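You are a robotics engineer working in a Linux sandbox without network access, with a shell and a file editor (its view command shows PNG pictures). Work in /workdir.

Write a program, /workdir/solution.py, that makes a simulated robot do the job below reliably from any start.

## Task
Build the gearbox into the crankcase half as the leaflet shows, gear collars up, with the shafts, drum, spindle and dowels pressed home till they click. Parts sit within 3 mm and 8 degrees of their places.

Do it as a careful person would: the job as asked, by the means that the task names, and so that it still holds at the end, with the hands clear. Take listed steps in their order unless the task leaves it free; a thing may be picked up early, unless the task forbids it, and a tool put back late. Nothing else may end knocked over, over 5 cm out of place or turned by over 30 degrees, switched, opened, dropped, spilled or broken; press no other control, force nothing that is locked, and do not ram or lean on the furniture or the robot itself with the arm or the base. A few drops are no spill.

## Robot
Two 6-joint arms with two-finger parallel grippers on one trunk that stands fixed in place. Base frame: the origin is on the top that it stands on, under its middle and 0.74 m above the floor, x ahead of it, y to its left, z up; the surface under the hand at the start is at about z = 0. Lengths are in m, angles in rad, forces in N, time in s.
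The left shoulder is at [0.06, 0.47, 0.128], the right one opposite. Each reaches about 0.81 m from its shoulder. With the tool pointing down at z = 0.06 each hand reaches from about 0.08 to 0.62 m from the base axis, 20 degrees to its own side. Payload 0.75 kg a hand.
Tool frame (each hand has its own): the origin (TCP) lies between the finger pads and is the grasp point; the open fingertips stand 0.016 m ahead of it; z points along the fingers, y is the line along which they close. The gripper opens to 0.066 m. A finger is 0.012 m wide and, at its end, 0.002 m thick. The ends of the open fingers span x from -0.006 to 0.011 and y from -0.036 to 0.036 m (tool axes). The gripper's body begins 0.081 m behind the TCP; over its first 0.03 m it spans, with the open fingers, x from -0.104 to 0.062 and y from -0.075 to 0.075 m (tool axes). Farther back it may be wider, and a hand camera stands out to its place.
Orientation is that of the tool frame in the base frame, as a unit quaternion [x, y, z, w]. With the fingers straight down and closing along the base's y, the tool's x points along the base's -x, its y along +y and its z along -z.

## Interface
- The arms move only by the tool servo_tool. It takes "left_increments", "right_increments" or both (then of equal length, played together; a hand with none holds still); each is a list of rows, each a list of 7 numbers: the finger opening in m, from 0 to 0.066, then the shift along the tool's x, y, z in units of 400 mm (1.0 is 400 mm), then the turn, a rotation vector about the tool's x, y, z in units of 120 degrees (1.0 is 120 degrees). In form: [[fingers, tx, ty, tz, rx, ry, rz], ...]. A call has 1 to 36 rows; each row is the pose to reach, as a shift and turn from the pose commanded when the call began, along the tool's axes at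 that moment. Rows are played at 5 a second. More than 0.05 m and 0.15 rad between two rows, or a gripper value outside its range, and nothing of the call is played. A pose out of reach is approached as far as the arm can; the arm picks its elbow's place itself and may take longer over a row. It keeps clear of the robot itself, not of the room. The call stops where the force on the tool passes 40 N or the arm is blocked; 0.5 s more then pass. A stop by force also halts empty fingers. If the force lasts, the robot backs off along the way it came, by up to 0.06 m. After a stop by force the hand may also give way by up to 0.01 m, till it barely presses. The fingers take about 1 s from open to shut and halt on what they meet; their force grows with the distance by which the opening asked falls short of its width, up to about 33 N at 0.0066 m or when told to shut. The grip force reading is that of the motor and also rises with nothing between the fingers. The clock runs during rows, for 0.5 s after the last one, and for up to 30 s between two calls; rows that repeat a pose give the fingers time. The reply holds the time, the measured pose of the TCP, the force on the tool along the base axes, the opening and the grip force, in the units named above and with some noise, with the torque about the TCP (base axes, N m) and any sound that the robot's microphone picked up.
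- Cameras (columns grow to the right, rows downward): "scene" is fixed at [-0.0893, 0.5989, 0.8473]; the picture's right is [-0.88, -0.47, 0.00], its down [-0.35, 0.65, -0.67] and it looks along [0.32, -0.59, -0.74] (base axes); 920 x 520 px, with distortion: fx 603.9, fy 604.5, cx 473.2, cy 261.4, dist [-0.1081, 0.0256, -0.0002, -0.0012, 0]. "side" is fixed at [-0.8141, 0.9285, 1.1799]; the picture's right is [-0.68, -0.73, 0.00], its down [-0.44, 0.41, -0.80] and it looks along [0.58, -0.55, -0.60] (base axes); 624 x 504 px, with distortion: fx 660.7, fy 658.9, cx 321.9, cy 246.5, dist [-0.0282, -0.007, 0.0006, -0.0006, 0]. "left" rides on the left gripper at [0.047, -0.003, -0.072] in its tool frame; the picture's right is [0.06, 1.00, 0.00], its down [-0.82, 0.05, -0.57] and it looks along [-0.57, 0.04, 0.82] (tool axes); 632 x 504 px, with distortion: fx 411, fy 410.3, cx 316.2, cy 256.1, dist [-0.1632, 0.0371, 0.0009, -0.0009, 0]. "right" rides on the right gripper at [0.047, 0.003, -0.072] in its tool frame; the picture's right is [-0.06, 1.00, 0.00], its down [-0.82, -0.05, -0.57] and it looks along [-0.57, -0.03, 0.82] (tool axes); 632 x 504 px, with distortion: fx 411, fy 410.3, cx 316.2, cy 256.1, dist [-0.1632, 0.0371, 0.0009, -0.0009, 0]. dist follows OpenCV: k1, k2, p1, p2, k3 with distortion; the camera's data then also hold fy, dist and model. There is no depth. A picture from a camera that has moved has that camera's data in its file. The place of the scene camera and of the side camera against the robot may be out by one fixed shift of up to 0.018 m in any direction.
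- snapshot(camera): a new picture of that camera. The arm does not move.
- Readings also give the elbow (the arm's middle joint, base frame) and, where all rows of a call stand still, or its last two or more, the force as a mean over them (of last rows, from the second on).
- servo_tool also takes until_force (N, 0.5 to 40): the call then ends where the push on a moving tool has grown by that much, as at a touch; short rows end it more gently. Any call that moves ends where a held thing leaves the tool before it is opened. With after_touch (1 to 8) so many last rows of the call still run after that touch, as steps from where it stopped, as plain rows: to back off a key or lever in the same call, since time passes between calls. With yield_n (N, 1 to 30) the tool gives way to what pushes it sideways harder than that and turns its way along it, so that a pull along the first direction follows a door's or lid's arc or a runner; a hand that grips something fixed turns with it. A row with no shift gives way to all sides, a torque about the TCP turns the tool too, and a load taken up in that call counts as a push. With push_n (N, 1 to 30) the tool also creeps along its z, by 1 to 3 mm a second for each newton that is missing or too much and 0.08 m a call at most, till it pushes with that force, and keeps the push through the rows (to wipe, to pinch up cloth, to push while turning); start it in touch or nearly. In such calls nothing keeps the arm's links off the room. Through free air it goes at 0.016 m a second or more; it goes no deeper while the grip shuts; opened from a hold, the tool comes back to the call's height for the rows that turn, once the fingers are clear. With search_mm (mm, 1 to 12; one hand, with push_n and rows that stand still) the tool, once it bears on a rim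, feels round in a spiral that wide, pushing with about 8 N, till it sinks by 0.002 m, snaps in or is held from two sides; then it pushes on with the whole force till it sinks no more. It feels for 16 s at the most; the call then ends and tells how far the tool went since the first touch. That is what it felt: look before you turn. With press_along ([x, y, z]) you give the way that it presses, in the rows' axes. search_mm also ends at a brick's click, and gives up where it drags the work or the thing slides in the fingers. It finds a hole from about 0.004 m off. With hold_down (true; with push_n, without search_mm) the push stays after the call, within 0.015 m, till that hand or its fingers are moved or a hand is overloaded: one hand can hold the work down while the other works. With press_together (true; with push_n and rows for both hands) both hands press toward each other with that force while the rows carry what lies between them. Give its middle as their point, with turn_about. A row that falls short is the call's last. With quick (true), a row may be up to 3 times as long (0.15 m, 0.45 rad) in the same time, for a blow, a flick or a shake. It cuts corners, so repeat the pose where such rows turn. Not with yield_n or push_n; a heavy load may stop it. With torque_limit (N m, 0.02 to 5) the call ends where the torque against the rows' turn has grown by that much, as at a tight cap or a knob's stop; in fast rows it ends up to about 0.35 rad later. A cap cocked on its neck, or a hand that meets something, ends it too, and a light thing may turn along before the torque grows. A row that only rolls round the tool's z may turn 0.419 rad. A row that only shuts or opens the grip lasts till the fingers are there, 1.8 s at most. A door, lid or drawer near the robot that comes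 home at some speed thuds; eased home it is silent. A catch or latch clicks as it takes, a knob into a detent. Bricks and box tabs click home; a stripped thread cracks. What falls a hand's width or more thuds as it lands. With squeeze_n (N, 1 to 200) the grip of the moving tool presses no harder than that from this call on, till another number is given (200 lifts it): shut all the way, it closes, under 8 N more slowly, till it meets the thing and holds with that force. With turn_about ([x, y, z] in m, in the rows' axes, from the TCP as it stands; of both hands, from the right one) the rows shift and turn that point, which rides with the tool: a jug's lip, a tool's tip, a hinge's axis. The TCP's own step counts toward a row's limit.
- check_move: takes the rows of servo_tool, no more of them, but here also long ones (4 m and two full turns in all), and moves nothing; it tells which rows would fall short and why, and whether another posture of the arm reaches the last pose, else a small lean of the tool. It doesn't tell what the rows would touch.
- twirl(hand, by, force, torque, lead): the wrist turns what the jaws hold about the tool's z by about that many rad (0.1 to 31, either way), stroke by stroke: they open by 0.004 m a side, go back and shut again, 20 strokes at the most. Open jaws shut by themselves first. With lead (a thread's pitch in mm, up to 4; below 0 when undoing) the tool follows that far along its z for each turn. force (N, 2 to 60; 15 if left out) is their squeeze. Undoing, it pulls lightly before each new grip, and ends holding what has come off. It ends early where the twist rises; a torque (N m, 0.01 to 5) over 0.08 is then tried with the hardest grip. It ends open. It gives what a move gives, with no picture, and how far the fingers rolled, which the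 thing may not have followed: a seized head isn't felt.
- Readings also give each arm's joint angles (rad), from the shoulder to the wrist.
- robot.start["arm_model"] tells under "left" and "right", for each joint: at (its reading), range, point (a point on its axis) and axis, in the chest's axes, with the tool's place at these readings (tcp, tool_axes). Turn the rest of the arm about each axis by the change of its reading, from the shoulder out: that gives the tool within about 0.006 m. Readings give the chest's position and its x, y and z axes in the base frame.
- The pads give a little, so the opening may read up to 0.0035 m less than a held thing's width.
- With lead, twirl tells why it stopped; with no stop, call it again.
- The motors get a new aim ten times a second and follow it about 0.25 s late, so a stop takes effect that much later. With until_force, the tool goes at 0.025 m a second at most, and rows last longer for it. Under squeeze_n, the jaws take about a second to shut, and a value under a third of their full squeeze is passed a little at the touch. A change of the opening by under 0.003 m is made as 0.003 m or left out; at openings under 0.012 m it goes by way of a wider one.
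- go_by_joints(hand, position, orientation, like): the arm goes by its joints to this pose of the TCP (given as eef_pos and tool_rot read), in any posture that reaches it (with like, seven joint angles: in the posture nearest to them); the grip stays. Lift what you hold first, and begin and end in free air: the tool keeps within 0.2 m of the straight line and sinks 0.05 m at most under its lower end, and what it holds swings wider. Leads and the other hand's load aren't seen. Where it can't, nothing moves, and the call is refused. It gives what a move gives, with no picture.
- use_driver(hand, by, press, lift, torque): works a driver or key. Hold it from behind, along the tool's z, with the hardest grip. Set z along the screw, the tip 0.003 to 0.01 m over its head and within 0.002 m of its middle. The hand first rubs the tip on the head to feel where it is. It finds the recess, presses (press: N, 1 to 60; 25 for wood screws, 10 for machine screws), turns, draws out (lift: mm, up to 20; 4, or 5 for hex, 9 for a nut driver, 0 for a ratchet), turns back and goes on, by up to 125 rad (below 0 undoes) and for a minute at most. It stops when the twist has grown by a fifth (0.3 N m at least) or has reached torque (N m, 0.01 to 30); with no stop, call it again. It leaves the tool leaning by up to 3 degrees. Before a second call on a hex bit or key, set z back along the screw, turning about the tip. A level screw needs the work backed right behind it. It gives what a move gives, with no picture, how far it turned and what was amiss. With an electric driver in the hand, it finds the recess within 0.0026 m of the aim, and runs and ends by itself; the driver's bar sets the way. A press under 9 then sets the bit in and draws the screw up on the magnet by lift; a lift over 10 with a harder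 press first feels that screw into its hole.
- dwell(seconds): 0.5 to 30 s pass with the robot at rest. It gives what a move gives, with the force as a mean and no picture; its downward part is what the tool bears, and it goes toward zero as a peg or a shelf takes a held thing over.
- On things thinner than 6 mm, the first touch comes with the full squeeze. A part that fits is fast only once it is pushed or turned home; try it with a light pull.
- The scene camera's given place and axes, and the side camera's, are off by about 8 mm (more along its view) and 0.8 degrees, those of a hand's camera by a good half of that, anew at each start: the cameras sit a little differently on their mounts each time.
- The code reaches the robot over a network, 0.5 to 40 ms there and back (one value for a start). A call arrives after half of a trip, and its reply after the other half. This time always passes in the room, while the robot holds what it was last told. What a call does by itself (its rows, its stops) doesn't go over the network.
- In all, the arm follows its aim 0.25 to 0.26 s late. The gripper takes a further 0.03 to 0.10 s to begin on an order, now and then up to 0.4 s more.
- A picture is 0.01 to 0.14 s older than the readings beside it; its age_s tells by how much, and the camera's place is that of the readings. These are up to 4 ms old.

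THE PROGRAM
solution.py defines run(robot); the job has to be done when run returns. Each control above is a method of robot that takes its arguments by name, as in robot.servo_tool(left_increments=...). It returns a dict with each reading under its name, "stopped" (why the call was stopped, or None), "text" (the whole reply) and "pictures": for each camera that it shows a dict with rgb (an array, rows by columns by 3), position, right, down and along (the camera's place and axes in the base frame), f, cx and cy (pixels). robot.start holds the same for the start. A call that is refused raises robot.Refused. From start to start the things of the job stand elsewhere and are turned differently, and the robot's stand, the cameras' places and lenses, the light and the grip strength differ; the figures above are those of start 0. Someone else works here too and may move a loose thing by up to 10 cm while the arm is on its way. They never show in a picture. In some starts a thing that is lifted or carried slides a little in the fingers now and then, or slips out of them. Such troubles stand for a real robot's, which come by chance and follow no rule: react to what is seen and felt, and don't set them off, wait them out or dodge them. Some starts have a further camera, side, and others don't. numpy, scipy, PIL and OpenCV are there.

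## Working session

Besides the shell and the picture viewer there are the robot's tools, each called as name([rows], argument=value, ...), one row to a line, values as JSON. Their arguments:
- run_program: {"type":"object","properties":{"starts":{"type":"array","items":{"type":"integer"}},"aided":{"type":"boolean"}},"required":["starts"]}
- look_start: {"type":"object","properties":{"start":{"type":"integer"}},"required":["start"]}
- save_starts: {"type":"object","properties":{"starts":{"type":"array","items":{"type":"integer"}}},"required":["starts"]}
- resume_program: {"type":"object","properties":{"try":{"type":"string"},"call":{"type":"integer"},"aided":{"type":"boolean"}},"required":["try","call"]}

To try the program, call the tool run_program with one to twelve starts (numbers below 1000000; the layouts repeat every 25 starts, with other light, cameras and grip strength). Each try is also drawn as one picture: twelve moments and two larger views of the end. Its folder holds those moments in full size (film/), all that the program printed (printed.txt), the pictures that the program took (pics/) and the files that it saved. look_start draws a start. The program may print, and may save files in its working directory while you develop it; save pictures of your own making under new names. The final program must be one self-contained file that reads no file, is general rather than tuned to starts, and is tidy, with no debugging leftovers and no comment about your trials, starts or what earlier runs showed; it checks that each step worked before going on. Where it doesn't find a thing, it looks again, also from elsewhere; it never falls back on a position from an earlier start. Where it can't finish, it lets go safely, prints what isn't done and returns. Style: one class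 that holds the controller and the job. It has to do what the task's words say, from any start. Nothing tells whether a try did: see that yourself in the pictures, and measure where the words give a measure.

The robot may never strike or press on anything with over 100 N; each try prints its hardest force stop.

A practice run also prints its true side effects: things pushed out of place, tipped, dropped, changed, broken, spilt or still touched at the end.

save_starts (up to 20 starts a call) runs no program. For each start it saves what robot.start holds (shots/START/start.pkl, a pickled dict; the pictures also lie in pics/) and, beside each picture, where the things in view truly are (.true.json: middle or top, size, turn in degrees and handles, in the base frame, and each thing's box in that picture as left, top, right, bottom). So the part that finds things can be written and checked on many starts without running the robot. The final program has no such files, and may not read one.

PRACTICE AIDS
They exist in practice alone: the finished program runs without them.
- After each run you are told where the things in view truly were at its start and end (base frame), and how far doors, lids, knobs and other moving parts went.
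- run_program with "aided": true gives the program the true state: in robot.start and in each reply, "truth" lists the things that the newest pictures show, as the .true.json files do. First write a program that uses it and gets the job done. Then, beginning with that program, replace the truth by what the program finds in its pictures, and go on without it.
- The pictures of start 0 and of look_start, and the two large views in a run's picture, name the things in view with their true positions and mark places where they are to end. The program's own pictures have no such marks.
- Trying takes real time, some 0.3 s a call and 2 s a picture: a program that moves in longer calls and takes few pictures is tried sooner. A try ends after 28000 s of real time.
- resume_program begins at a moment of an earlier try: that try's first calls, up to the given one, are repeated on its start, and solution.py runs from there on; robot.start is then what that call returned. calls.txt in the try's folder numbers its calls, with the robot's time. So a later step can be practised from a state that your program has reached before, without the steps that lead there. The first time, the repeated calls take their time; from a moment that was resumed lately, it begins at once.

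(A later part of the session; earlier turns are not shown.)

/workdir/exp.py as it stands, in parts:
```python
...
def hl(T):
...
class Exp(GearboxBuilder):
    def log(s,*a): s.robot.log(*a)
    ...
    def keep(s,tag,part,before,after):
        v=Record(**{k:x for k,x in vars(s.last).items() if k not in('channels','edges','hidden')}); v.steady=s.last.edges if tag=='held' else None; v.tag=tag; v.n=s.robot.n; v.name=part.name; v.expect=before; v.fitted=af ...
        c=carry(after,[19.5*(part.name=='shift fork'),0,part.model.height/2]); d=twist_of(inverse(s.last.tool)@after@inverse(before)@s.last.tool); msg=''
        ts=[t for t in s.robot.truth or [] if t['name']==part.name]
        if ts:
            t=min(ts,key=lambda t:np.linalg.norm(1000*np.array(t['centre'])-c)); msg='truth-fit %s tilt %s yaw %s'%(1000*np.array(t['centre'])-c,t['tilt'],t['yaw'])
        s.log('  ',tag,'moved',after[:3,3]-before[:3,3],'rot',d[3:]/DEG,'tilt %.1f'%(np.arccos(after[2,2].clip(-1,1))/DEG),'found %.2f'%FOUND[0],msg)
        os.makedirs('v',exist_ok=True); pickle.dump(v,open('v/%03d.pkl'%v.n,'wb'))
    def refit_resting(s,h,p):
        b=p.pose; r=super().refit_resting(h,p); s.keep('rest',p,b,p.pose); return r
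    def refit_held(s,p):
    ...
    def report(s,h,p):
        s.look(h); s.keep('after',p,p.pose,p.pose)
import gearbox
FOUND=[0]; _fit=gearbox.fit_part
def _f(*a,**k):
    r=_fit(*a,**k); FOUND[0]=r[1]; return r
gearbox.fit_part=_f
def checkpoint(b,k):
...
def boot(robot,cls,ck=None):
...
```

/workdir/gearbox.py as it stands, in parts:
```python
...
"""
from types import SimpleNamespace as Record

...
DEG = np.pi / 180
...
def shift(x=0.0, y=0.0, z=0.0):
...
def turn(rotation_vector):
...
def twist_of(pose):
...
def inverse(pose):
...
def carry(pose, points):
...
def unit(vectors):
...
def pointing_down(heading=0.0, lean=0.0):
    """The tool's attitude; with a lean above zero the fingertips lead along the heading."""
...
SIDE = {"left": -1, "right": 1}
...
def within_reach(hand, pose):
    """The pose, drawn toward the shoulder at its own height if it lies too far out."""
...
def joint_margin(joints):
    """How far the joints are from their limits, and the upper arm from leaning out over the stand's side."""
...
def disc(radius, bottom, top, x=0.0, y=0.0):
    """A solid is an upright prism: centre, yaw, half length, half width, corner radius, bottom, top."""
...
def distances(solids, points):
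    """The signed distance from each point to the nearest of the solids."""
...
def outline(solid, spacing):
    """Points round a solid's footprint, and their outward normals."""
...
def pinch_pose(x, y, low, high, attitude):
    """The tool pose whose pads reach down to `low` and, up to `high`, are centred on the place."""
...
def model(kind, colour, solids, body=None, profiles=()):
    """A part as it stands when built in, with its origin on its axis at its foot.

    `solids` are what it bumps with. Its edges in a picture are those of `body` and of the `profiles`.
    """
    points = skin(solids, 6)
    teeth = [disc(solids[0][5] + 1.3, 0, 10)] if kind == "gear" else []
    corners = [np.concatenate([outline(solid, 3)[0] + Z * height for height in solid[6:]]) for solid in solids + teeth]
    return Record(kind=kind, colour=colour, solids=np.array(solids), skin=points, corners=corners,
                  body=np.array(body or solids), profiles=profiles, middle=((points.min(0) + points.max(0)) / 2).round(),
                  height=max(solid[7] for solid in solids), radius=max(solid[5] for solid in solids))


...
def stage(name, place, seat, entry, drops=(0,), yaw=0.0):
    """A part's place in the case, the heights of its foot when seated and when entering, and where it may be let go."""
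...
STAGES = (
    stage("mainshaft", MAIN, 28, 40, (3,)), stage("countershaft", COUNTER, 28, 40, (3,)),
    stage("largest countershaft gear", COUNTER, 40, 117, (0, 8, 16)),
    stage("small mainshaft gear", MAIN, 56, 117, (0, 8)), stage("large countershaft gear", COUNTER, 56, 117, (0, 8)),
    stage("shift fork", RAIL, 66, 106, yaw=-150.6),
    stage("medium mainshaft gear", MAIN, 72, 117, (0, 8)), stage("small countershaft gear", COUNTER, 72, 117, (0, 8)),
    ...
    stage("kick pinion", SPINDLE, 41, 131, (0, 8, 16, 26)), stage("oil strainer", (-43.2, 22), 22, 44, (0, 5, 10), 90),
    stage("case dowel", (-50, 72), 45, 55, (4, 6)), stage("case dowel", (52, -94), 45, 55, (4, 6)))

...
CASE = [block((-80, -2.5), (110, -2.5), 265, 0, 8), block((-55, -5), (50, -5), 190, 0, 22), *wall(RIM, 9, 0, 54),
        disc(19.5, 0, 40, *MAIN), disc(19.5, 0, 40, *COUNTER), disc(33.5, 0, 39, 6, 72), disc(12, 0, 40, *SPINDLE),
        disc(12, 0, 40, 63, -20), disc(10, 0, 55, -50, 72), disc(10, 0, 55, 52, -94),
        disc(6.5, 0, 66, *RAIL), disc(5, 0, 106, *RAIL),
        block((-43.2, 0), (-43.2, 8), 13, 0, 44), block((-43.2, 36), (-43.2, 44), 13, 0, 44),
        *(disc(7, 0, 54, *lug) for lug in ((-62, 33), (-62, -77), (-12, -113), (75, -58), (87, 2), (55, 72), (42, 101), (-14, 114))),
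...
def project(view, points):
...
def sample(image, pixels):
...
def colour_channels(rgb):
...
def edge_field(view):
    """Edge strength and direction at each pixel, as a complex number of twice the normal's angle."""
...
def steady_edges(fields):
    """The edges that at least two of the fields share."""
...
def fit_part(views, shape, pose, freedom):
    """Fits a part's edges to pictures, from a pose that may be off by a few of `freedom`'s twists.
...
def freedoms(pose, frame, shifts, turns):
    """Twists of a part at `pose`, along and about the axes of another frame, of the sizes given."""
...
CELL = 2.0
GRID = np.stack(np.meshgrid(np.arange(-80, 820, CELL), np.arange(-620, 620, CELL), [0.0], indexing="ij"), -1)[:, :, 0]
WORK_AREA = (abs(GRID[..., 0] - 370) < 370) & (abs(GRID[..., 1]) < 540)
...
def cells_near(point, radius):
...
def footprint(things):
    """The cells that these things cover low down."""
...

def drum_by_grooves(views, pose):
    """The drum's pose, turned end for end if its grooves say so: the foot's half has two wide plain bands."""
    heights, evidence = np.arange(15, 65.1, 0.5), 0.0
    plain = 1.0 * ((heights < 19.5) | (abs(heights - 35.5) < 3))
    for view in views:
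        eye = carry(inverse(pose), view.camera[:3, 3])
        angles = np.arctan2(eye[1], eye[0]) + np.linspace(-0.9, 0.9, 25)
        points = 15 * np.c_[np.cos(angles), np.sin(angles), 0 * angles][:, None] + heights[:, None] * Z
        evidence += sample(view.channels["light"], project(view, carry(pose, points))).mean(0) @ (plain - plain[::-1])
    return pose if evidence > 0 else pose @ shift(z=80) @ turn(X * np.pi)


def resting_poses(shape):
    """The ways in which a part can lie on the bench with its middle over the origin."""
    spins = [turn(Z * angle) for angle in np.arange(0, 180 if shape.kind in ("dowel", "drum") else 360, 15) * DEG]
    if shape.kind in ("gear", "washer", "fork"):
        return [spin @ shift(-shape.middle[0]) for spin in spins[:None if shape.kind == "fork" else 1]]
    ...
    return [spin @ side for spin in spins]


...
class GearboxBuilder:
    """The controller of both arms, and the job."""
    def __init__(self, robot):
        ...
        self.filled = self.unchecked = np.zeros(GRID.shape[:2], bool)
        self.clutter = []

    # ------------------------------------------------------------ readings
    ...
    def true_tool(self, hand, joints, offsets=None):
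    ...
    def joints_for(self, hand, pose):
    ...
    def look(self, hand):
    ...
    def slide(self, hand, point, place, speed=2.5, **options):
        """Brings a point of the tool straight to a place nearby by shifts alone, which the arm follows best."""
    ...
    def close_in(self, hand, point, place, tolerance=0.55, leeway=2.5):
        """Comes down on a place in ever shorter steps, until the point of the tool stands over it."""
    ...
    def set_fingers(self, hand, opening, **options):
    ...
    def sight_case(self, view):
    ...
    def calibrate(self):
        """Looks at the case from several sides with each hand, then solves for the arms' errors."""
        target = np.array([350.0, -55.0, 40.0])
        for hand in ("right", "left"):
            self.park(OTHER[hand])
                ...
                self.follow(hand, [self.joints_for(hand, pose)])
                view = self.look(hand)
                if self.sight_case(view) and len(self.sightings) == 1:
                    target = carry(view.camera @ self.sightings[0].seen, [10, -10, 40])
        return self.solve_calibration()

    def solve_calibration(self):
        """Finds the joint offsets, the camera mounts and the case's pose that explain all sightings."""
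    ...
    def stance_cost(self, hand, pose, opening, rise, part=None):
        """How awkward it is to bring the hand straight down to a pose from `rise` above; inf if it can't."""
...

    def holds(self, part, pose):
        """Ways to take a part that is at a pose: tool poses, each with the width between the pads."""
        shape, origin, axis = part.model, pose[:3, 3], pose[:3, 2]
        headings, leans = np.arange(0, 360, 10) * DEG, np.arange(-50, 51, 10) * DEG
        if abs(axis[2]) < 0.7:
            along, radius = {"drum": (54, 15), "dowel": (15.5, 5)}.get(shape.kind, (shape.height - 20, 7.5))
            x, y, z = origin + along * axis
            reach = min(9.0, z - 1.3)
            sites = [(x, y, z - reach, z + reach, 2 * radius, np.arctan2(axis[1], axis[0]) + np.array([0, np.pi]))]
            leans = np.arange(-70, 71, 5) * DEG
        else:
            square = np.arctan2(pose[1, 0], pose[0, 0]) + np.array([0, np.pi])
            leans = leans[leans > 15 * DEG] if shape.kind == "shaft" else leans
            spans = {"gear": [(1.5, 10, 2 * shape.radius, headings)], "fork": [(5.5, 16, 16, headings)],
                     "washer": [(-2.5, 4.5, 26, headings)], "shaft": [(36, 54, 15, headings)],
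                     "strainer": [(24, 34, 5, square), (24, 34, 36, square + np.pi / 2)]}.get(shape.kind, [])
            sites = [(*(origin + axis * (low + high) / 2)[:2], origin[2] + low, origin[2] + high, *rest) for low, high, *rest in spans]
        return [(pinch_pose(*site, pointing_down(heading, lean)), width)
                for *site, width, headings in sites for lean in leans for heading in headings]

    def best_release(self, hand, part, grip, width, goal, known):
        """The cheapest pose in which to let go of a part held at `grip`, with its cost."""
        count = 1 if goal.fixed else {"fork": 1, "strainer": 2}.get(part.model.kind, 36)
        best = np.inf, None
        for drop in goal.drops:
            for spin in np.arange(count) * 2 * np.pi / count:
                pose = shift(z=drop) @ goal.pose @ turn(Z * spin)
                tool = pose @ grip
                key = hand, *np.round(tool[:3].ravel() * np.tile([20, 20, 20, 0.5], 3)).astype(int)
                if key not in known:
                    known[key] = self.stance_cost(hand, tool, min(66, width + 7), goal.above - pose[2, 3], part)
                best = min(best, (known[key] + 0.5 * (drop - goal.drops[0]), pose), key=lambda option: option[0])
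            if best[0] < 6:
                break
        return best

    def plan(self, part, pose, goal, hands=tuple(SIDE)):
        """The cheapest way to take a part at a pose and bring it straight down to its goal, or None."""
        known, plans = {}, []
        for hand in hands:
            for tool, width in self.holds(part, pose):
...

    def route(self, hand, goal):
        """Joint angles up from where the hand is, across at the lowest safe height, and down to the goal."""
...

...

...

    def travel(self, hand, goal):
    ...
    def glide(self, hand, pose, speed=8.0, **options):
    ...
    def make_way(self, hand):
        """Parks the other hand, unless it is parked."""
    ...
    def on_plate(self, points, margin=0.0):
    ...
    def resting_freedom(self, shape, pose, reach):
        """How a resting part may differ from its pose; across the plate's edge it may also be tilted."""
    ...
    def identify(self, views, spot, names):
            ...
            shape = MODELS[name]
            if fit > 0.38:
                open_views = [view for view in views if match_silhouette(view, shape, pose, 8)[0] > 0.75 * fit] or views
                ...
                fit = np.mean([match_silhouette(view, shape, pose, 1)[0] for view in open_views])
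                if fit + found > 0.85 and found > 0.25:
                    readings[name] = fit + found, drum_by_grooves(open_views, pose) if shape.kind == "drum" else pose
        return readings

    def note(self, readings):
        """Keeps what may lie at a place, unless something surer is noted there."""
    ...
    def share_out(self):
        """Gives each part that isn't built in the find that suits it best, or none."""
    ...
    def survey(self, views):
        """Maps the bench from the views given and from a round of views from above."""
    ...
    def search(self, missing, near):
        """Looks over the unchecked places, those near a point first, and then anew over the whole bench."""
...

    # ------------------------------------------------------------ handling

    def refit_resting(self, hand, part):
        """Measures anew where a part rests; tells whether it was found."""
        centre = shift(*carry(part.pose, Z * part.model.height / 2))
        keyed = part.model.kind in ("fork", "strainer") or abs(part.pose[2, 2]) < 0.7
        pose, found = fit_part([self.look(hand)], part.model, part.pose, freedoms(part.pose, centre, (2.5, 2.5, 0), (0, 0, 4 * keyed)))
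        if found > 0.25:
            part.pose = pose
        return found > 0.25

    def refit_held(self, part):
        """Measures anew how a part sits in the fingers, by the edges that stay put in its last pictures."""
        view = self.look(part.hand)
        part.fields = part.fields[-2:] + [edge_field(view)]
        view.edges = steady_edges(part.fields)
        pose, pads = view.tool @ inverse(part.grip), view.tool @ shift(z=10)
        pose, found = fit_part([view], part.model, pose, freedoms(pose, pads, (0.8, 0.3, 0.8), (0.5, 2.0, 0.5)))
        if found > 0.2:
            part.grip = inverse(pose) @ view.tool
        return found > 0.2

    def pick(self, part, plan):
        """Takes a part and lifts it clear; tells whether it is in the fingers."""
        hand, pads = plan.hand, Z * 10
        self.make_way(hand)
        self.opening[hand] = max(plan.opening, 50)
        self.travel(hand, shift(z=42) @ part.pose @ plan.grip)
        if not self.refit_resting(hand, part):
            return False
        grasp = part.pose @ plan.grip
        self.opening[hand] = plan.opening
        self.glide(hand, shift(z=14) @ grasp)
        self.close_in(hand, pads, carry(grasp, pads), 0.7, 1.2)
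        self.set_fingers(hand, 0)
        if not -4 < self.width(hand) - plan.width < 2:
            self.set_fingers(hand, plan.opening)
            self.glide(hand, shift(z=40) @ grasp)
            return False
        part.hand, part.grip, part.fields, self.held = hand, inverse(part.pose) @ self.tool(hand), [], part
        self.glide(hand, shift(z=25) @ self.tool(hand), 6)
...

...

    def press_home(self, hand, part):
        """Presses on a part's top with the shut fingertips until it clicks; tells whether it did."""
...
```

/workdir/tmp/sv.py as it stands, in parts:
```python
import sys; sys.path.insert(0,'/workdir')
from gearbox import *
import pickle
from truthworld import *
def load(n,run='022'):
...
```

```bash
cd /workdir && python - <<'E'
s=open('gearbox.py').read()
s=s.replace('''    teeth = [disc(solids[0][5] + 1.3, 0, 10)] if kind == "gear" else []
    corners = [np.concatenate([outline(solid, 3)[0] + Z * height for height in solid[6:]]) for solid in solids + teeth]''',
'''    corners = [np.concatenate([outline(solid, 3)[0] + Z * height for height in solid[6:]]) for solid in solids]''')
s=s.replace('''def drum_by_grooves(''','''def teeth_fit(views, shape, pose):
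    """How toothed a gear's face looks at this model's radius, against the radius where it looks most so."""
    radii, angles, ripple = np.arange(10, 33, 0.25), np.linspace(0, 2 * np.pi, 360), 0
    points = carry(pose, radii[:, None, None] * np.c_[np.cos(angles), np.sin(angles), 0 * angles] + Z * 10)
    for view in views:
        light = sample(view.channels["light"], project(view, points))
        ripple = ripple + np.median(abs(light[:, 3:] - light[:, :-3]), axis=1)
    ripple = np.convolve(ripple, np.ones(9), "same")
    return np.interp(shape.radius + 0.2, radii, ripple) / ripple.max()


def drum_by_grooves(''')
s=s.replace('''            if fit > 0.38:''','''            if fit > 0.33:''')
s=s.replace('''                if fit + found > 0.85 and found > 0.25:
                    readings[name] = fit + found, drum_by_grooves(open_views, pose) if shape.kind == "drum" else pose''',
'''                score = fit + found + (0.7 * teeth_fit(open_views, shape, pose) - 0.55 if shape.kind == "gear" else 0)
                inside = distances(CASE[1:], carry(inverse(self.case) @ pose, shape.middle)) < 2
                if score > 0.85 and found > 0.25 and not inside:
                    readings[name] = score, drum_by_grooves(open_views, pose) if shape.kind == "drum" else pose''')
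open('gearbox.py','w').write(s)
E
cd tmp && python det.py 0 6 7 13 15 22 | sed 's/array//g; s/np.float64//g'
```

```text
0 t 7.9 offset [-7.4 -1.  -0. ] finds 18 clutter 90 unchecked 30918
   missing shift drum
6 t 7.7 offset [-0.1  4.1  0. ] finds 19 clutter 71 unchecked 35918
   mainshaft [-5.1  0.2 -1. ] {'mainshaft': (1.53)}
   large mainshaft gear [-5.7 -1.  -1. ] {'large mainshaft gear': (1.37), 'small countershaft gear': (0.9)}
   shift drum [-1.2  2.8  4.1] {'shift drum': (1.17)}
   kick pinion [-5.2 -2.   0. ] {'kick pinion': (1.15)}
7 t 8.1 offset [ 2.5 -1.7  0. ] finds 19 clutter 72 unchecked 35619
   missing shift drum
   kick pinion [1.5 0.4 0. ] {'kick pinion': (1.04)}
   extra [293.6 237.9   5. ] {'case dowel': (0.88)}
13 t 8.5 offset [3.  0.9 0. ] finds 19 clutter 124 unchecked 30295
   shift drum [-0.5 -1.4 -4.7] {'shift drum': (1.53)}
15 t 7.3 offset [-3.7  2.3  0. ] finds 19 clutter 62 unchecked 38008
   countershaft [-5.  -3.9 -1. ] {'countershaft': (1.51)}
   largest countershaft gear [ 2.9 -6.8  0. ] {'largest countershaft gear': (1.7)}
   small mainshaft gear [-1.7  2.5  0. ] {'small mainshaft gear': (1.03)}
   large countershaft gear [ 5.6 -0.4  0. ] {'large countershaft gear': (1.53)}
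   medium mainshaft gear [-3.9 -6.1  0. ] {'medium mainshaft gear': (1.22)}
   small countershaft gear [ 7.2 -3.3  0. ] {'small countershaft gear': (1.61)}
   thrust washer [3.6 2.3 0. ] {'thrust washer': (1.76)}
   kick pinion [-2.3  1.2  0. ] {'kick pinion': (1.02)}
   case dowel None {'case dowel': (1.01)}
22 t 5.9 offset [ 7.4 -1.1  0. ] finds 19 clutter 75 unchecked 27654
   kick pinion [-0.2  2.6  0. ] {'kick pinion': (1.04)}
```

```bash
cd /workdir && python - <<'E'
s=open('gearbox.py').read()
# calibration returns its views
s=s.replace('''        target = np.array([350.0, -55.0, 40.0])
''','''        target, views = np.array([350.0, -55.0, 40.0]), []
''')
s=s.replace('''                view = self.look(hand)
                if self.sight_case(view) and len(self.sightings) == 1:
                    target = carry(view.camera @ self.sightings[0].seen, [10, -10, 40])
        return self.solve_calibration()
''','''                views.append(self.look(hand))
                if self.sight_case(views[-1]) and len(self.sightings) == 1:
                    target = carry(views[-1].camera @ self.sightings[0].seen, [10, -10, 40])
        self.solve_calibration()
        for view in views:
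            view.tool = self.true_tool(view.hand, view.joints)
            view.camera = view.tool @ self.mount[view.hand]
        return views
''')
a=s.index('    def holds('); b=s.index('    def route(')
s=s[:a]+'''    def holds(self, part, pose):
        """Ways to take a part that is at a pose: tool poses, each with the width between the pads."""
        shape, origin, axis = part.model, pose[:3, 3], pose[:3, 2]
        headings, leans = np.arange(0, 360, 10) * DEG, np.arange(-50, 51, 10) * DEG
        if abs(axis[2]) < 0.7:
            along, width = {"drum": (52, 30), "dowel": (19, 10), "strainer": (27, 36)}.get(shape.kind, (shape.height - 22, 15))
            x, y, z = origin + along * axis
            reach = min(9.0, (shape.radius or 2.5) - 1.3)
            sites = [(x, y, z - reach, z + reach, width, np.arctan2(axis[1], axis[0]) + np.array([0, np.pi]))]
            leans = np.arange(-70, 71, 5) * DEG
        else:
            square = np.arctan2(pose[1, 0], pose[0, 0]) + np.array([0, np.pi])
            leans = leans[leans > 15 * DEG] if shape.kind == "shaft" else leans
            spans = {"gear": [(1.5, 10, 2 * shape.radius, headings)], "fork": [(5.5, 16, 16, headings)],
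                     "washer": [(-2.5 if origin[2] > 12 else 0.6, 4.5, 26, headings)], "shaft": [(36, 54, 15, headings)],
                     "drum": [(50, 66, 30, headings)], "dowel": [(14, 24, 10, headings)],
                     "strainer": [(24, 34, 5, square), (24, 34, 36, square + np.pi / 2)]}[shape.kind]
            sites = [(*(origin + axis * (low + high) / 2)[:2], origin[2] + low, origin[2] + high, *rest) for low, high, *rest in spans]
        return [(pinch_pose(*site, pointing_down(heading, lean)), width)
                for *site, width, headings in sites for lean in leans for heading in headings]

    def best_release(self, hand, part, grip, width, goal, known):
        """The cheapest pose in which to let go of a part held at `grip`, with its cost."""
        count = {"fork": 1, "strainer": 2}.get(part.model.kind, 36)
        best = np.inf, None
        for drop in goal.drops:
            for spin in np.arange(count) * 2 * np.pi / count:
                pose = shift(z=drop) @ goal.pose @ turn(Z * spin)
                tool = pose @ grip
                key = hand, *np.round(tool[:3].ravel() * np.tile([20, 20, 20, 0.5], 3)).astype(int)
                if key not in known:
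                    known[key] = self.stance_cost(hand, tool, min(66, width + 7), goal.above - pose[2, 3], part)
                best = min(best, (known[key] + 0.5 * (drop - goal.drops[0]), pose), key=lambda option: option[0])
            if best[0] < 6:
                break
        return best

    def plan(self, part, poses, goal):
        """The cheapest way to take a part at one of these poses and bring it straight down to its goal."""
        best = Record(cost=np.inf)
        for pose in poses:
            for (tool, width), hand in product(self.holds(part, pose), SIDE):
                if joint_margin(self.joints_for(hand, tool)) < 0.04:
                    continue
                grip, opening = inverse(pose) @ tool, min(66, width + 14)
                key = hand, *np.round(grip[:3].ravel(), 2)
                if key not in goal.known:
                    goal.known[key] = self.best_release(hand, part, grip, width, goal, goal.known)[0]
                cost = goal.known[key]
                if cost < best.cost:
                    cost += self.stance_cost(hand, tool, opening, 40, part)
                if cost < best.cost:
                    best = Record(cost=cost, hand=hand, grip=grip, width=width, opening=opening, pose=pose, goal=goal)
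        return best

    def free_places(self, near):
        """Places on the bench with room round them that both hands reach, the nearest first."""
        things = [*self.fixtures, *self.racks.values(), *(part for part in self.parts if part.pose is not None and part.pose is not near)]
        room = cv2.distanceTransform(np.uint8(WORK_AREA & ~footprint(things + self.clutter)), cv2.DIST_L2, 3)[::20, ::20] * CELL
        places = GRID[::20, ::20]
        cost = np.linalg.norm(places - near[:3, 3], axis=-1) / 4 + np.linalg.norm(places - [220, 0, 0], axis=-1) / 2 - 2 * np.minimum(room, 90)
        return places[room > 45][np.argsort(cost[room > 45])]

    def plan_relay(self, part, goal):
        """The cheapest way to lay a part down elsewhere so that it can be taken to its goal from there."""
        best, rests = Record(cost=np.inf), resting_poses(part.model)
        if part.model.kind in ("drum", "dowel"):
            rests += [turn(Z * np.pi) @ rest for rest in rests]
        for place in self.free_places(part.pose)[:24:2]:
            onward = self.plan(part, [shift(*place) @ rest for rest in rests], goal)
            if onward.cost < best.cost:
                plan = self.plan(part, [part.pose], Record(pose=onward.pose, drops=(0.5,), above=50, known={}))
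                plan.cost += onward.cost
                best = min(best, plan, key=lambda option: option.cost)
        return best

    def plan_stage(self, part, stage):
        goal = Record(pose=self.case @ shift(*stage.place, stage.seat) @ turn(Z * stage.yaw), drops=stage.drops,
                      entry=stage.entry, above=max(stage.entry + 8, 112), known={})
        ends = [part.pose @ shift(z=part.model.height) @ turn(X * np.pi)] * (part.model.kind == "dowel" and abs(part.pose[2, 2]) < 0.7)
        direct = self.plan(part, [part.pose, *ends], goal)
        if direct.cost > 15 and part.pose[2, 3] < 30 and (abs(part.pose[2, 2]) < 0.7 or part.model.kind in ("gear", "fork")):
            relay = self.plan_relay(part, goal)
            if relay.cost + 8 < direct.cost:
                return relay
        return direct

'''+s[b:]
s=s.replace("from types import SimpleNamespace as Record","from itertools import product\nfrom types import SimpleNamespace as Record")
a=s.index('    # ------------------------------------------------------------ handling')
s=s[:a]+'''    # ------------------------------------------------------------ handling

    def forget(self, part):
        """Gives up a part's place, so that it is looked for around there."""
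        self.finds = [find for find in self.finds if find is not part.find]
        self.last_seen = carry(part.pose, part.model.middle) * [1, 1, 0]
        self.unchecked = self.unchecked | (cells_near(self.last_seen, 130) & WORK_AREA)
        self.share_out()

    def refit_resting(self, hand, part, reach):
        """Measures anew where a part rests; gives how far off that was, or inf if it isn't there."""
        view, shape, before = self.look(hand), part.model, part.pose
        freedom = np.r_[self.resting_freedom(shape, before, reach), freedoms(before, before @ shift(*shape.middle) @ inverse(turn(twist_of(before)[3:])), (0, 0, 1.0), (0, 0, 0))]
        pose, found = fit_part([view], shape, before, freedom)
        if found < 0.27:
            return np.inf
        part.pose = pose
        part.find.readings = {part.name: (2.0, pose)}
        return np.linalg.norm(carry(pose, shape.middle) - carry(before, shape.middle))

    def holding(self):
        return self.held is not None and self.width(self.held.hand) > self.held.width - 3.5

    def refit_held(self, part):
        """Measures anew how a part sits in the fingers, by the edges that stay put in its last pictures."""
        view = self.look(part.hand)
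        part.fields = part.fields[-2:] + [edge_field(view)]
        view.edges = steady_edges(part.fields)
        pose, pads = view.tool @ inverse(part.grip), view.tool @ shift(z=10)
        pose, found = fit_part([view], part.model, pose, freedoms(pose, pads, (0.8, 0.3, 0.8), (0.5, 2.0, 0.5)))
        if found > 0.2:
            part.grip = inverse(pose) @ view.tool
        return found > 0.2

    def pick(self, part, plan):
        """Takes a part and lifts it clear; tells whether it is in the fingers."""
        hand, pads, part.pose = plan.hand, Z * 10, plan.pose
        self.make_way(hand)
        self.opening[hand] = max(plan.opening, 50)
        self.travel(hand, shift(z=42) @ part.pose @ plan.grip)
        there = self.refit_resting(hand, part, 3.5) < np.inf
        if there:
            self.glide(hand, shift(z=17) @ part.pose @ plan.grip)
            there = self.refit_resting(hand, part, 1.5) < 4
        if there:
            self.opening[hand] = plan.opening
            there = not self.close_in(hand, pads, carry(part.pose @ plan.grip, pads), 0.7, 1.2)
        if there:
            self.set_fingers(hand, 0)
            there = -4 < self.width(hand) - plan.width < 2
        if not there:
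            self.set_fingers(hand, plan.opening)
            self.glide(hand, shift(z=40) @ self.tool(hand))
            self.forget(part)
            return False
        part.hand, part.grip, part.width, part.fields = hand, inverse(part.pose) @ self.tool(hand), self.width(hand), []
        self.held, self.finds = part, [find for find in self.finds if find is not part.find]
        self.glide(hand, shift(z=25) @ self.tool(hand), 6)
        self.refit_held(part)
        return self.holding()

    def let_go(self, part, pose):
        hand = part.hand
        self.set_fingers(hand, min(66, part.width + 8))
        part.pose, part.fields, self.held = pose, [], None
        clear = 135 if self.on_plate(pose[:3, 3]) else 60
        self.glide(hand, within_reach(hand, shift(z=max(clear - self.tool(hand)[2, 3], 30)) @ self.tool(hand)))

    def lay_down(self, part, goal):
        """Sets the held part down on the bench."""
        hand = part.hand
        _, release = self.best_release(hand, part, part.grip, part.width, goal, {})
        self.travel(hand, shift(z=25) @ release @ part.grip)
        self.refit_held(part)
        self.glide(hand, shift(z=8) @ release @ part.grip, 5)
        self.slide(hand, carry(inverse(part.grip), part.model.middle), carry(release, part.model.middle), touching=True)
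        self.let_go(part, shift(z=-goal.drops[0]) @ release)
        self.note({part.name: (2.0, part.pose)})
        self.share_out()

    def insert(self, part, plan):
        """Brings the held part over its place and lowers it home; gives the pose it is to end in, or None."""
        hand, goal = plan.hand, plan.goal
        _, release = self.best_release(hand, part, plan.grip, plan.width, goal, {})
        hover = shift(z=goal.entry + 3 - release[2, 3]) @ release
        self.travel(hand, shift(z=32) @ hover @ part.grip)
        self.refit_held(part)
        for offset in ((0, 0), (0, 0), (1.5, 0), (-1.5, 0), (0, 1.5), (0, -1.5)):
            self.glide(hand, shift(z=13) @ hover @ part.grip, 5)
            self.refit_held(part)
            if not self.holding():
                return None
            foot, place = inverse(part.grip)[:3, 3], hover[:3, 3] + [*offset, 0]
            self.close_in(hand, foot, place)
            self.slide(hand, foot, place - Z * 4)
            for depth in (goal.entry - 7, goal.entry - 15, release[2, 3]):
                place[2] = max(depth, release[2, 3])
                self.slide(hand, foot, place, 4, touching=True)
                short = carry(self.tool(hand), foot)[2] - release[2, 3]
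                if short < 2.5:
                    return shift(z=goal.pose[2, 3] - release[2, 3]) @ release
                if short > place[2] - release[2, 3] + 4.5:
                    break
            self.glide(hand, shift(z=goal.entry + 24 - carry(self.tool(hand), foot)[2]) @ self.tool(hand), 6)
        return None

'''+s[s.index('    def press_home'):]+'''
    # ------------------------------------------------------------ the job

    def build_in(self, stage, part):
        """Does one stage of the leaflet; tells whether it is done."""
        for _ in range(8):
            if not self.search(lambda: part.pose is None, self.last_seen):
                return False
            plan = self.plan_stage(part, stage)
            if plan.cost == np.inf:
                return False
            if not self.pick(part, plan):
                if self.held:
                    return False
                continue
            if not hasattr(plan.goal, "entry"):
                self.lay_down(part, plan.goal)
                continue
            pose = self.insert(part, plan)
            if pose is None:
                return False
            self.let_go(part, pose)
            part.built = True
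            if part.model.kind in ("shaft", "drum", "dowel"):
                return self.press_home(plan.hand, part)
            return True
        return False
'''
s=s.replace("        self.clutter = []\n","        self.clutter, self.last_seen = [], np.array([300.0, 0.0, 0.0])\n")
s=s.replace('stage("case dowel", (-50, 72), 45, 55, (4, 6)), stage("case dowel", (52, -94), 45, 55, (4, 6))','stage("case dowel", (-50, 72), 43, 55, (4, 6)), stage("case dowel", (52, -94), 43, 55, (4, 6))')
open('gearbox.py','w').write(s)

e=open('exp.py').read()
e=e.replace('''    def refit_resting(s,h,p):
        b=p.pose; r=super().refit_resting(h,p); s.keep('rest',p,b,p.pose); return r''','''    def refit_resting(s,h,p,*a):
        b=p.pose; r=super().refit_resting(h,p,*a); s.keep('rest',p,b,p.pose); return r
    def plan_stage(s,part,stage):
        t=time.time(); p=super().plan_stage(part,stage)
        s.log('plan',part.name,carry(part.pose,part.model.middle),'cost %.1f'%p.cost,*([p.hand,hl(p.pose@p.grip),'to',p.goal.pose[:3,3]] if p.cost<np.inf else []),'%.0fs'%(time.time()-t)); return p
    def look_down(s,x,y,*a):
        v=super().look_down(x,y,*a)
        if a: s.log('look_down',x,y,*a,v and v.hand,'missing',[p.name for p in s.parts if p.pose is None])
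        return v
    def map_bench(s,views):
        pickle.dump(([Record(**{k:x for k,x in vars(v).items() if k!='channels'}) for v in views],s.case,s.offsets,s.mount),open('survey.pkl','wb')); super().map_bench(views)''')
e=e.replace("for k,x in vars(s.last).items() if k not in('channels','edges','hidden')","for k,x in vars(s.last).items() if k not in('channels','edges','hidden','tints')")
e=e.replace("msg='truth-fit %s tilt %s yaw %s'%(1000*np.array(t['centre'])-c,t['tilt'],t['yaw'])","msg='truth-fit %s tilt %s yaw %s'%(1000*np.array(t['centre'])-c,t['tilt'],t['yaw'])")
e=e.replace('''        s.look(h); s.keep('after',p,p.pose,p.pose)''','''        s.look(h); s.keep('after',p,p.pose,p.pose)
    def let_go(s,p,pose):
        super().let_go(p,pose); s.report(p.hand,p)
    def press_home(s,h,p):
        r=super().press_home(h,p); s.report(h,p); return r''')
e+='''
def main(robot,ck=None,last=99,cls=Exp):
    b,k=boot(robot,cls,ck)
    try:
        if k is None:
            b.survey(b.calibrate()); b.log('case',b.case[:3,3])
            b.search(lambda: any(p.pose is None for p in b.parts),b.case[:3,3]*[1,1,0]); k=0; checkpoint(b,0)
        for k in range(k,min(last,len(STAGES))):
            if not b.build_in(STAGES[k],b.parts[k]): b.log('FAILED',k,STAGES[k].name); print('FAILED',k,STAGES[k].name); break
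            checkpoint(b,k+1)
    except Exception:
        b.log(traceback.format_exc()); print(traceback.format_exc()[-600:])
'''
open('exp.py','w').write(e)
open('solution.py','w').write('''import sys; sys.path.insert(0,'/workdir')
from exp import *
def run(robot): main(robot)
''')
E
cat > tmp/pl2.py <<'E'
from sv import *
from exp import hl
import time
np.set_printoptions(precision=0,suppress=True,linewidth=170)
class Rb: start={'left_width':.066,'right_width':.066}
for n in map(int,sys.argv[1:]):
    views,case,off,mount=pickle.load(open(f'/workdir/runs/022_start{n}/survey.pkl','rb'))
    for v in views: v.channels=colour_channels(v.rgb)
    b=GearboxBuilder(Rb); b.case,b.offsets,b.mount=case,off,mount; b.map_bench(views); print('start',n)
    for st,p in zip(STAGES,b.parts):
        if p.pose is not None:
            t=time.time(); pl=b.plan_stage(p,st)
            if pl.cost>8: print('  ',p.name,carry(p.pose,p.model.middle),'cost %.1f'%pl.cost,*([pl.hand,hl(pl.pose@pl.grip),'relay to %s'%pl.goal.pose[:3,3] if not hasattr(pl.goal,'entry') else ''] if pl.cost<np.inf else []),'%.0fs'%(time.time()-t))
        p.pose=b.case@shift(*st.place,st.seat)@turn(Z*st.yaw); p.built=True
E
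cd tmp && python pl2.py 6 13 22
```

```text
start 6
   shift fork [84. 72.  8.] cost inf 22s
   shift drum [420. 102.  27.] cost 12.3 left (-36, 0) relay to [ 92. 208.  15.] 8s
   kick pinion [189. 255.   5.] cost 14.6 left (-60, -20)  2s
   oil strainer [ 403. -262.   33.] cost 9.7 right (0, -10)  0sTraceback (most recent call last):
  File "/workdir/tmp/pl2.py", line 12, in <module>
    t=time.time(); pl=b.plan_stage(p,st)
                      ~~~~~~~~~~~~^^^^^^
  File "/workdir/gearbox.py", line 1052, in plan_stage
    ends = [part.pose @ shift(z=part.model.height) @ turn(X * np.pi)] * (part.model.kind == "dowel" and abs(part.pose[2, 2]) < 0.7)
           ~~~~~~~~~~~~~~~~~~~~~~~~~~~~~~~~~~~~~~~~~~~~~~~~~~~~~~~~~~~^~~~~~~~~~~~~~~~~~~~~~~~~~~~~~~~~~~~~~~~~~~~~~~~~~~~~~~~~~~~~
TypeError: can't multiply sequence by non-int of type 'numpy.bool'
```

```bash
cd /workdir && python - <<'E'
s=open('gearbox.py').read()
s=s.replace('''        ends = [part.pose @ shift(z=part.model.height) @ turn(X * np.pi)] * (part.model.kind == "dowel" and abs(part.pose[2, 2]) < 0.7)
        direct = self.plan(part, [part.pose, *ends], goal)
''','''        poses = [part.pose]
        if part.model.kind == "dowel" and abs(part.pose[2, 2]) < 0.7:
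            poses.append(part.pose @ shift(z=part.model.height) @ turn(X * np.pi))
        direct = self.plan(part, poses, goal)
''')
open('gearbox.py','w').write(s)
E
cat > tmp/pl3.py <<'E'
from sv import *
from exp import hl
np.set_printoptions(precision=1,suppress=True,linewidth=170)
class Rb: start={'left_width':.066,'right_width':.066}
n=6
views,case,off,mount=pickle.load(open(f'/workdir/runs/022_start{n}/survey.pkl','rb'))
for v in views: v.channels=colour_channels(v.rgb)
b=GearboxBuilder(Rb); b.case,b.offsets,b.mount=case,off,mount; b.map_bench(views)
for st,p in zip(STAGES,b.parts):
    if p.name=='shift fork':
        goal=Record(pose=b.case@shift(*st.place,st.seat)@turn(Z*st.yaw),drops=st.drops,entry=st.entry,above=114,known={})
        print(st.yaw/DEG,p.pose[:3,3])
        for h in SIDE:
            R=[];P=[]
            for tool,w in b.holds(p,p.pose):
                g=inverse(p.pose)@tool; c,_=b.best_release(h,p,g,w,goal,{}); R.append((round(c,1),hl(goal.pose@g))); P.append((round(b.stance_cost(h,tool,30,40,p),1),hl(tool)))
            print(h,'release',sorted(R)[:12],'n',sum(r[0]<50 for r in R)); print('   pick',sorted(P)[:4],sum(r[0]<50 for r in P))
    p.pose=b.case@shift(*st.place,st.seat)@turn(Z*st.yaw); p.built=True
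E
cd tmp && python pl3.py | sed 's/np.float64//g'
```

```text
-150.6 [65.1 79.   0. ]
left release [((2.8), (-121, 30)), ((2.8), (49, -30)), ((2.8), (59, -30)), ((2.9), (-131, 40)), ((2.9), (-121, 20)), ((2.9), (-121, 40)), ((3.0), (-131, 30)), ((3.0), (49, -40)), ((3.0), (59, -20)), ((3.1), (-111, 30)), ((3.1), (59, -40)), ((3.2), (-111, 40))] n 62
   pick [((2.4), (-160, 50)), ((2.4), (-150, 50)), ((2.5), (-160, 40)), ((2.6), (-170, 40))] 22
right release [((2.7), (-31, -20)), ((2.8), (-41, -30)), ((2.8), (-41, -20)), ((2.8), (-1, 0)), ((2.8), (9, 0)), ((2.9), (-51, -30)), ((2.9), (-21, -10)), ((2.9), (139, 30)), ((3.0), (-61, -30)), ((3.0), (-61, -20)), ((3.0), (-51, -20)), ((3.0), (-11, 0))] n 106
   pick [((5.3), (150, 50)), ((8.1), (160, 50)), ((8.3), (170, 50)), (inf, (-170, -50))] 3
150.6 [163.   65.8   0. ]
left release [((3.0), (-119, 20)), ((3.0), (-119, 30)), ((3.0), (-109, 20)), ((3.0), (61, -30)), ((3.0), (61, -20)), ((3.0), (71, -20)), ((3.1), (-129, 30)), ((3.1), (-109, 30)), ((3.1), (71, -30)), ((3.2), (-119, 40)), ((3.2), (51, -30)), ((3.3), (-129, 20))] n 98
   pick [((1.3), (-150, 30)), ((1.3), (-140, 30)), ((1.3), (40, -20)), ((1.4), (-170, 20))] 90
right release [((2.8), (51, 10)), ((2.8), (131, 20)), ((2.9), (-59, -20)), ((2.9), (-59, -10)), ((2.9), (-49, -20)), ((2.9), (-49, -10)), ((2.9), (1, 10)), ((2.9), (11, 10)), ((2.9), (61, 10)), ((2.9), (121, 20)), ((2.9), (131, 10)), ((3.0), (-69, -20))] n 176
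   pick [((2.0), (140, 30)), ((2.2), (130, 30)), ((2.2), (150, 30)), ((2.5), (120, 30))] 32
```

```bash
cd /workdir && python - <<'E'
s=open('gearbox.py').read()
a=s.index('    def best_release('); b=s.index('    def free_places(')
s=s[:a]+'''    def picks(self, part, pose):
        """The holds on a part that the arms can reach."""
        return [Record(hand=hand, pose=pose, grip=inverse(pose) @ tool, width=width, opening=min(66, width + 14))
                for (tool, width), hand in product(self.holds(part, pose), SIDE) if joint_margin(self.joints_for(hand, tool)) > 0.04]

    def pick_cost(self, part, pick):
        return self.stance_cost(pick.hand, pick.pose @ pick.grip, pick.opening, 40, part)

    def best_release(self, part, pick, goal):
        """The cheapest pose in which to let go of a part that is held like this, after its cost."""
        best = np.inf, None
        for drop in goal.drops:
            for spin in np.arange(goal.spins) * 2 * np.pi / goal.spins:
                pose = shift(z=drop) @ goal.pose @ turn(Z * spin)
                tool = pose @ pick.grip
                key = pick.hand, *np.round(tool[:3].ravel() * np.tile([20, 20, 20, 0.5], 3)).astype(int)
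                if key not in goal.known:
                    goal.known[key] = self.stance_cost(pick.hand, tool, min(66, pick.width + 7), goal.above - pose[2, 3], part)
                best = min(best, (goal.known[key] + 0.5 * (drop - goal.drops[0]), pose), key=lambda option: option[0])
            if best[0] < 6:
                break
        return best

    def plan(self, part, poses, goal):
        """The cheapest way to take a part at one of these poses and bring it straight down to its goal."""
        best = Record(cost=np.inf)
        for pick in (pick for pose in poses for pick in self.picks(part, pose)):
            key = pick.hand, *np.round(pick.grip[:3].ravel(), 2)
            if key not in goal.known:
                goal.known[key] = self.best_release(part, pick, goal)[0]
            pick.cost, pick.goal = goal.known[key], goal
            if pick.cost < best.cost:
                pick.cost += self.pick_cost(part, pick)
                best = min(best, pick, key=lambda option: option.cost)
        return best

'''+s[b:]
a=s.index('    def plan_relay('); b=s.index('        poses = [part.pose]\n')
s=s[:a]+'''    def plan_relay(self, part, goal):
        """The cheapest way to lay a part down elsewhere so that it can be taken to its goal from there."""
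        picks = sorted(((self.pick_cost(part, pick), pick) for pick in self.picks(part, part.pose)), key=lambda option: option[0])
        best, rest = Record(cost=np.inf), levelled(part.model, part.pose)
        for place in self.free_places(part.pose)[:30:2]:
            for angle in np.arange(0, 360, 20) * DEG:
                stop = Record(pose=shift(*place) @ turn(Z * angle) @ rest, drops=(0.5,), spins=1, entry=None, above=50, known={})
                cost, pick = min(((cost + self.best_release(part, pick, stop)[0], pick) for cost, pick in picks[:10]),
                                 key=lambda option: option[0], default=(np.inf, None))
                if cost < best.cost - 3:
                    cost += self.plan(part, [stop.pose], goal).cost
                if cost < best.cost - 3:
                    best = Record(**vars(pick), cost=cost, goal=stop)
            if best.cost < 14:
                break
        return best

    def plan_stage(self, part, stage):
        goal = Record(pose=self.case @ shift(*stage.place, stage.seat) @ turn(Z * stage.yaw), drops=stage.drops,
                      spins={"fork": 1, "strainer": 2}.get(part.model.kind, 36), entry=stage.entry,
                      above=max(stage.entry + 8, 112), known={})
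'''+s[b:]
s=s.replace('''def resting_poses(shape):''','''def levelled(shape, pose):
    """A part set flat on the bench with its middle over the origin, turned as little as may be from its pose."""
    axis, upright = pose[:3, 2], abs(pose[2, 2]) > 0.7
    normal = np.cross(axis, Z * np.sign(axis[2]) if upright else unit(axis * [1, 1, 0]))
    rest = turn(unit(normal) * np.arcsin(np.linalg.norm(normal))) @ shift(*-pose[:3, 3]) @ pose
    centre = carry(rest, shape.middle)
    return shift(-centre[0], -centre[1], -carry(rest, np.concatenate(shape.corners))[:, 2].min()) @ rest


def resting_poses(shape):''')
s=s.replace("_, release = self.best_release(hand, part, part.grip, part.width, goal, {})","_, release = self.best_release(part, plan, goal)")
s=s.replace("_, release = self.best_release(hand, part, plan.grip, plan.width, goal, {})","_, release = self.best_release(part, plan, goal)")
s=s.replace('''    def lay_down(self, part, goal):
        """Sets the held part down on the bench."""
        hand = part.hand
''','''    def lay_down(self, part, plan):
        """Sets the held part down on the bench."""
        hand, goal = plan.hand, plan.goal
''')
s=s.replace('''            if not hasattr(plan.goal, "entry"):
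                self.lay_down(part, plan.goal)''','''            if plan.goal.entry is None:
                self.lay_down(part, plan)''')
s=s.replace("freedoms(before, before @ shift(*shape.middle) @ inverse(turn(twist_of(before)[3:])), (0, 0, 1.0), (0, 0, 0))","freedoms(before, np.eye(4), (0, 0, 1.0), (0, 0, 0))")
open('gearbox.py','w').write(s)
E
cd tmp; sed -i "s/if not hasattr(pl.goal,'entry')/if pl.goal.entry is None/" pl2.py; python pl2.py 6 13 22
```

```text
start 6
   shift fork [84. 72.  8.] cost 11.9 left (-150, 40) relay to [145. -47.   0.] 1s
   shift drum [420. 102.  27.] cost 14.3 left (-36, 0) relay to [284. 300.  15.] 6s
   kick pinion [189. 255.   5.] cost 14.6 left (-60, -20)  2s
   oil strainer [ 403. -262.   33.] cost 9.7 right (0, -10)  0s
   case dowel [ 256. -296.    5.] cost 11.6 right (-116, 50)  2s
   case dowel [213.  26.   5.] cost 14.2 right (108, 0)  5s
start 13
   countershaft [497. 224.  50.] cost 8.3 left (20, 50)  0s
   shift fork [169. 162.   8.] cost 14.2 right (-40, -20)  0s
   shift fork [288. 238.   8.] cost 9.3 left (-20, 40)  0s
   shift drum [509. -59.  14.] cost inf 2s
   kick pinion [410. 108.   5.] cost 9.5 right (50, 30)  4s
   case dowel [ 192. -504.    5.] cost 8.0 right (-13, -20)  2s
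start 22
   kick spindle [398. 180.  58.] cost 12.6 left (-150, 30)  0s
   shift drum [430. -79.  22.] cost inf 3s
   kick pinion [467. 119.   5.] cost 18.5 left (-10, 20)  8s
   oil strainer [ 395. -320.   33.] cost 9.7 right (-8, -10)  0s
   case dowel [257.  10.  11.] cost inf 4s
```

```bash
cd /workdir && python - <<'E'
s=open('gearbox.py').read()
a=s.index('    def holds('); b=s.index('    def pick_cost(')
s=s[:a]+'''    def picks(self, part, pose):
        """The holds on a part at a pose that the arms can reach."""
        shape, origin, axis, rolls = part.model, pose[:3, 3], pose[:3, 2], (0,)
        headings, leans = np.arange(0, 360, 10) * DEG, np.arange(-50, 51, 10) * DEG
        if abs(axis[2]) < 0.7:
            lengthwise, leans = np.arctan2(axis[1], axis[0]) + np.array([0, np.pi]), np.arange(-70, 71, 5) * DEG
            spans = {"drum": [(52, -5, 9, 30, lengthwise), (40, -4, 9, 30, lengthwise), (40, 7.5, 15, 56, lengthwise + np.pi / 2)],
                     "dowel": [(19, -3.7, 3.7, 10, lengthwise), (12, -3.7, 3.7, 24, lengthwise + np.pi / 2)],
                     "strainer": [(27, -1.5, 2.5, 36, lengthwise)], "shaft": [(shape.height - 22, -5, 5, 15, lengthwise)]}
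            rolls = (0, -12, 12, -24, 24) if shape.kind == "drum" else rolls
        else:
            square = np.arctan2(pose[1, 0], pose[0, 0]) + np.array([0, np.pi])
            leans = leans[leans > 15 * DEG] if shape.kind == "shaft" else leans
            spans = {"gear": [(5, -3.5, 5, 2 * shape.radius, headings)], "fork": [(11, -5.5, 5, 16, headings)],
                     "washer": [(1, -3.5 if origin[2] > 12 else -0.4, 3.5, 26, headings)], "shaft": [(45, -9, 9, 15, headings)],
                     "drum": [(58, -8, 8, 30, headings)], "dowel": [(19, -5, 5, 10, headings)],
                     "strainer": [(29, -5, 5, 5, square), (29, -5, 5, 36, square + np.pi / 2)]}
        picks = []
        for along, low, high, width, headings in spans[shape.kind]:
            x, y, z = origin + along * axis
            for heading, lean in product(headings, leans):
                grip = inverse(pose) @ pinch_pose(x, y, z + low, z + high, pointing_down(heading, lean))
                picks += [Record(hand=hand, pose=rolled, grip=grip, width=width, opening=min(66, width + 12))
                          for rolled in (pose @ turn(Z * roll * DEG) for roll in rolls) for hand in SIDE
                          if joint_margin(self.joints_for(hand, rolled @ grip)) > 0.04]
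        return picks

'''+s[b:]
s=s.replace('''        return self.stance_cost(pick.hand, pick.pose @ pick.grip, pick.opening, 40, part)''','''        tool = pick.pose @ pick.grip
        return self.stance_cost(pick.hand, tool, pick.opening, 40, part) + 20 * tool[2, 1] ** 2''')
open('gearbox.py','w').write(s)
E
cd tmp;  python pl2.py 13 22 | grep -E "start|drum|dowel"
```

```text
start 13
   shift drum [509. -59.  14.] cost 10.5 right (53, 20) relay to [218.  16.  15.] 16s
   case dowel [ 192. -504.    5.] cost 8.0 right (-13, -20)  2s
start 22
   shift drum [430. -79.  22.] cost 11.9 right (131, 37) relay to [152.  19.  15.] 13s
   case dowel [257.  10.  11.] cost inf 6s
```

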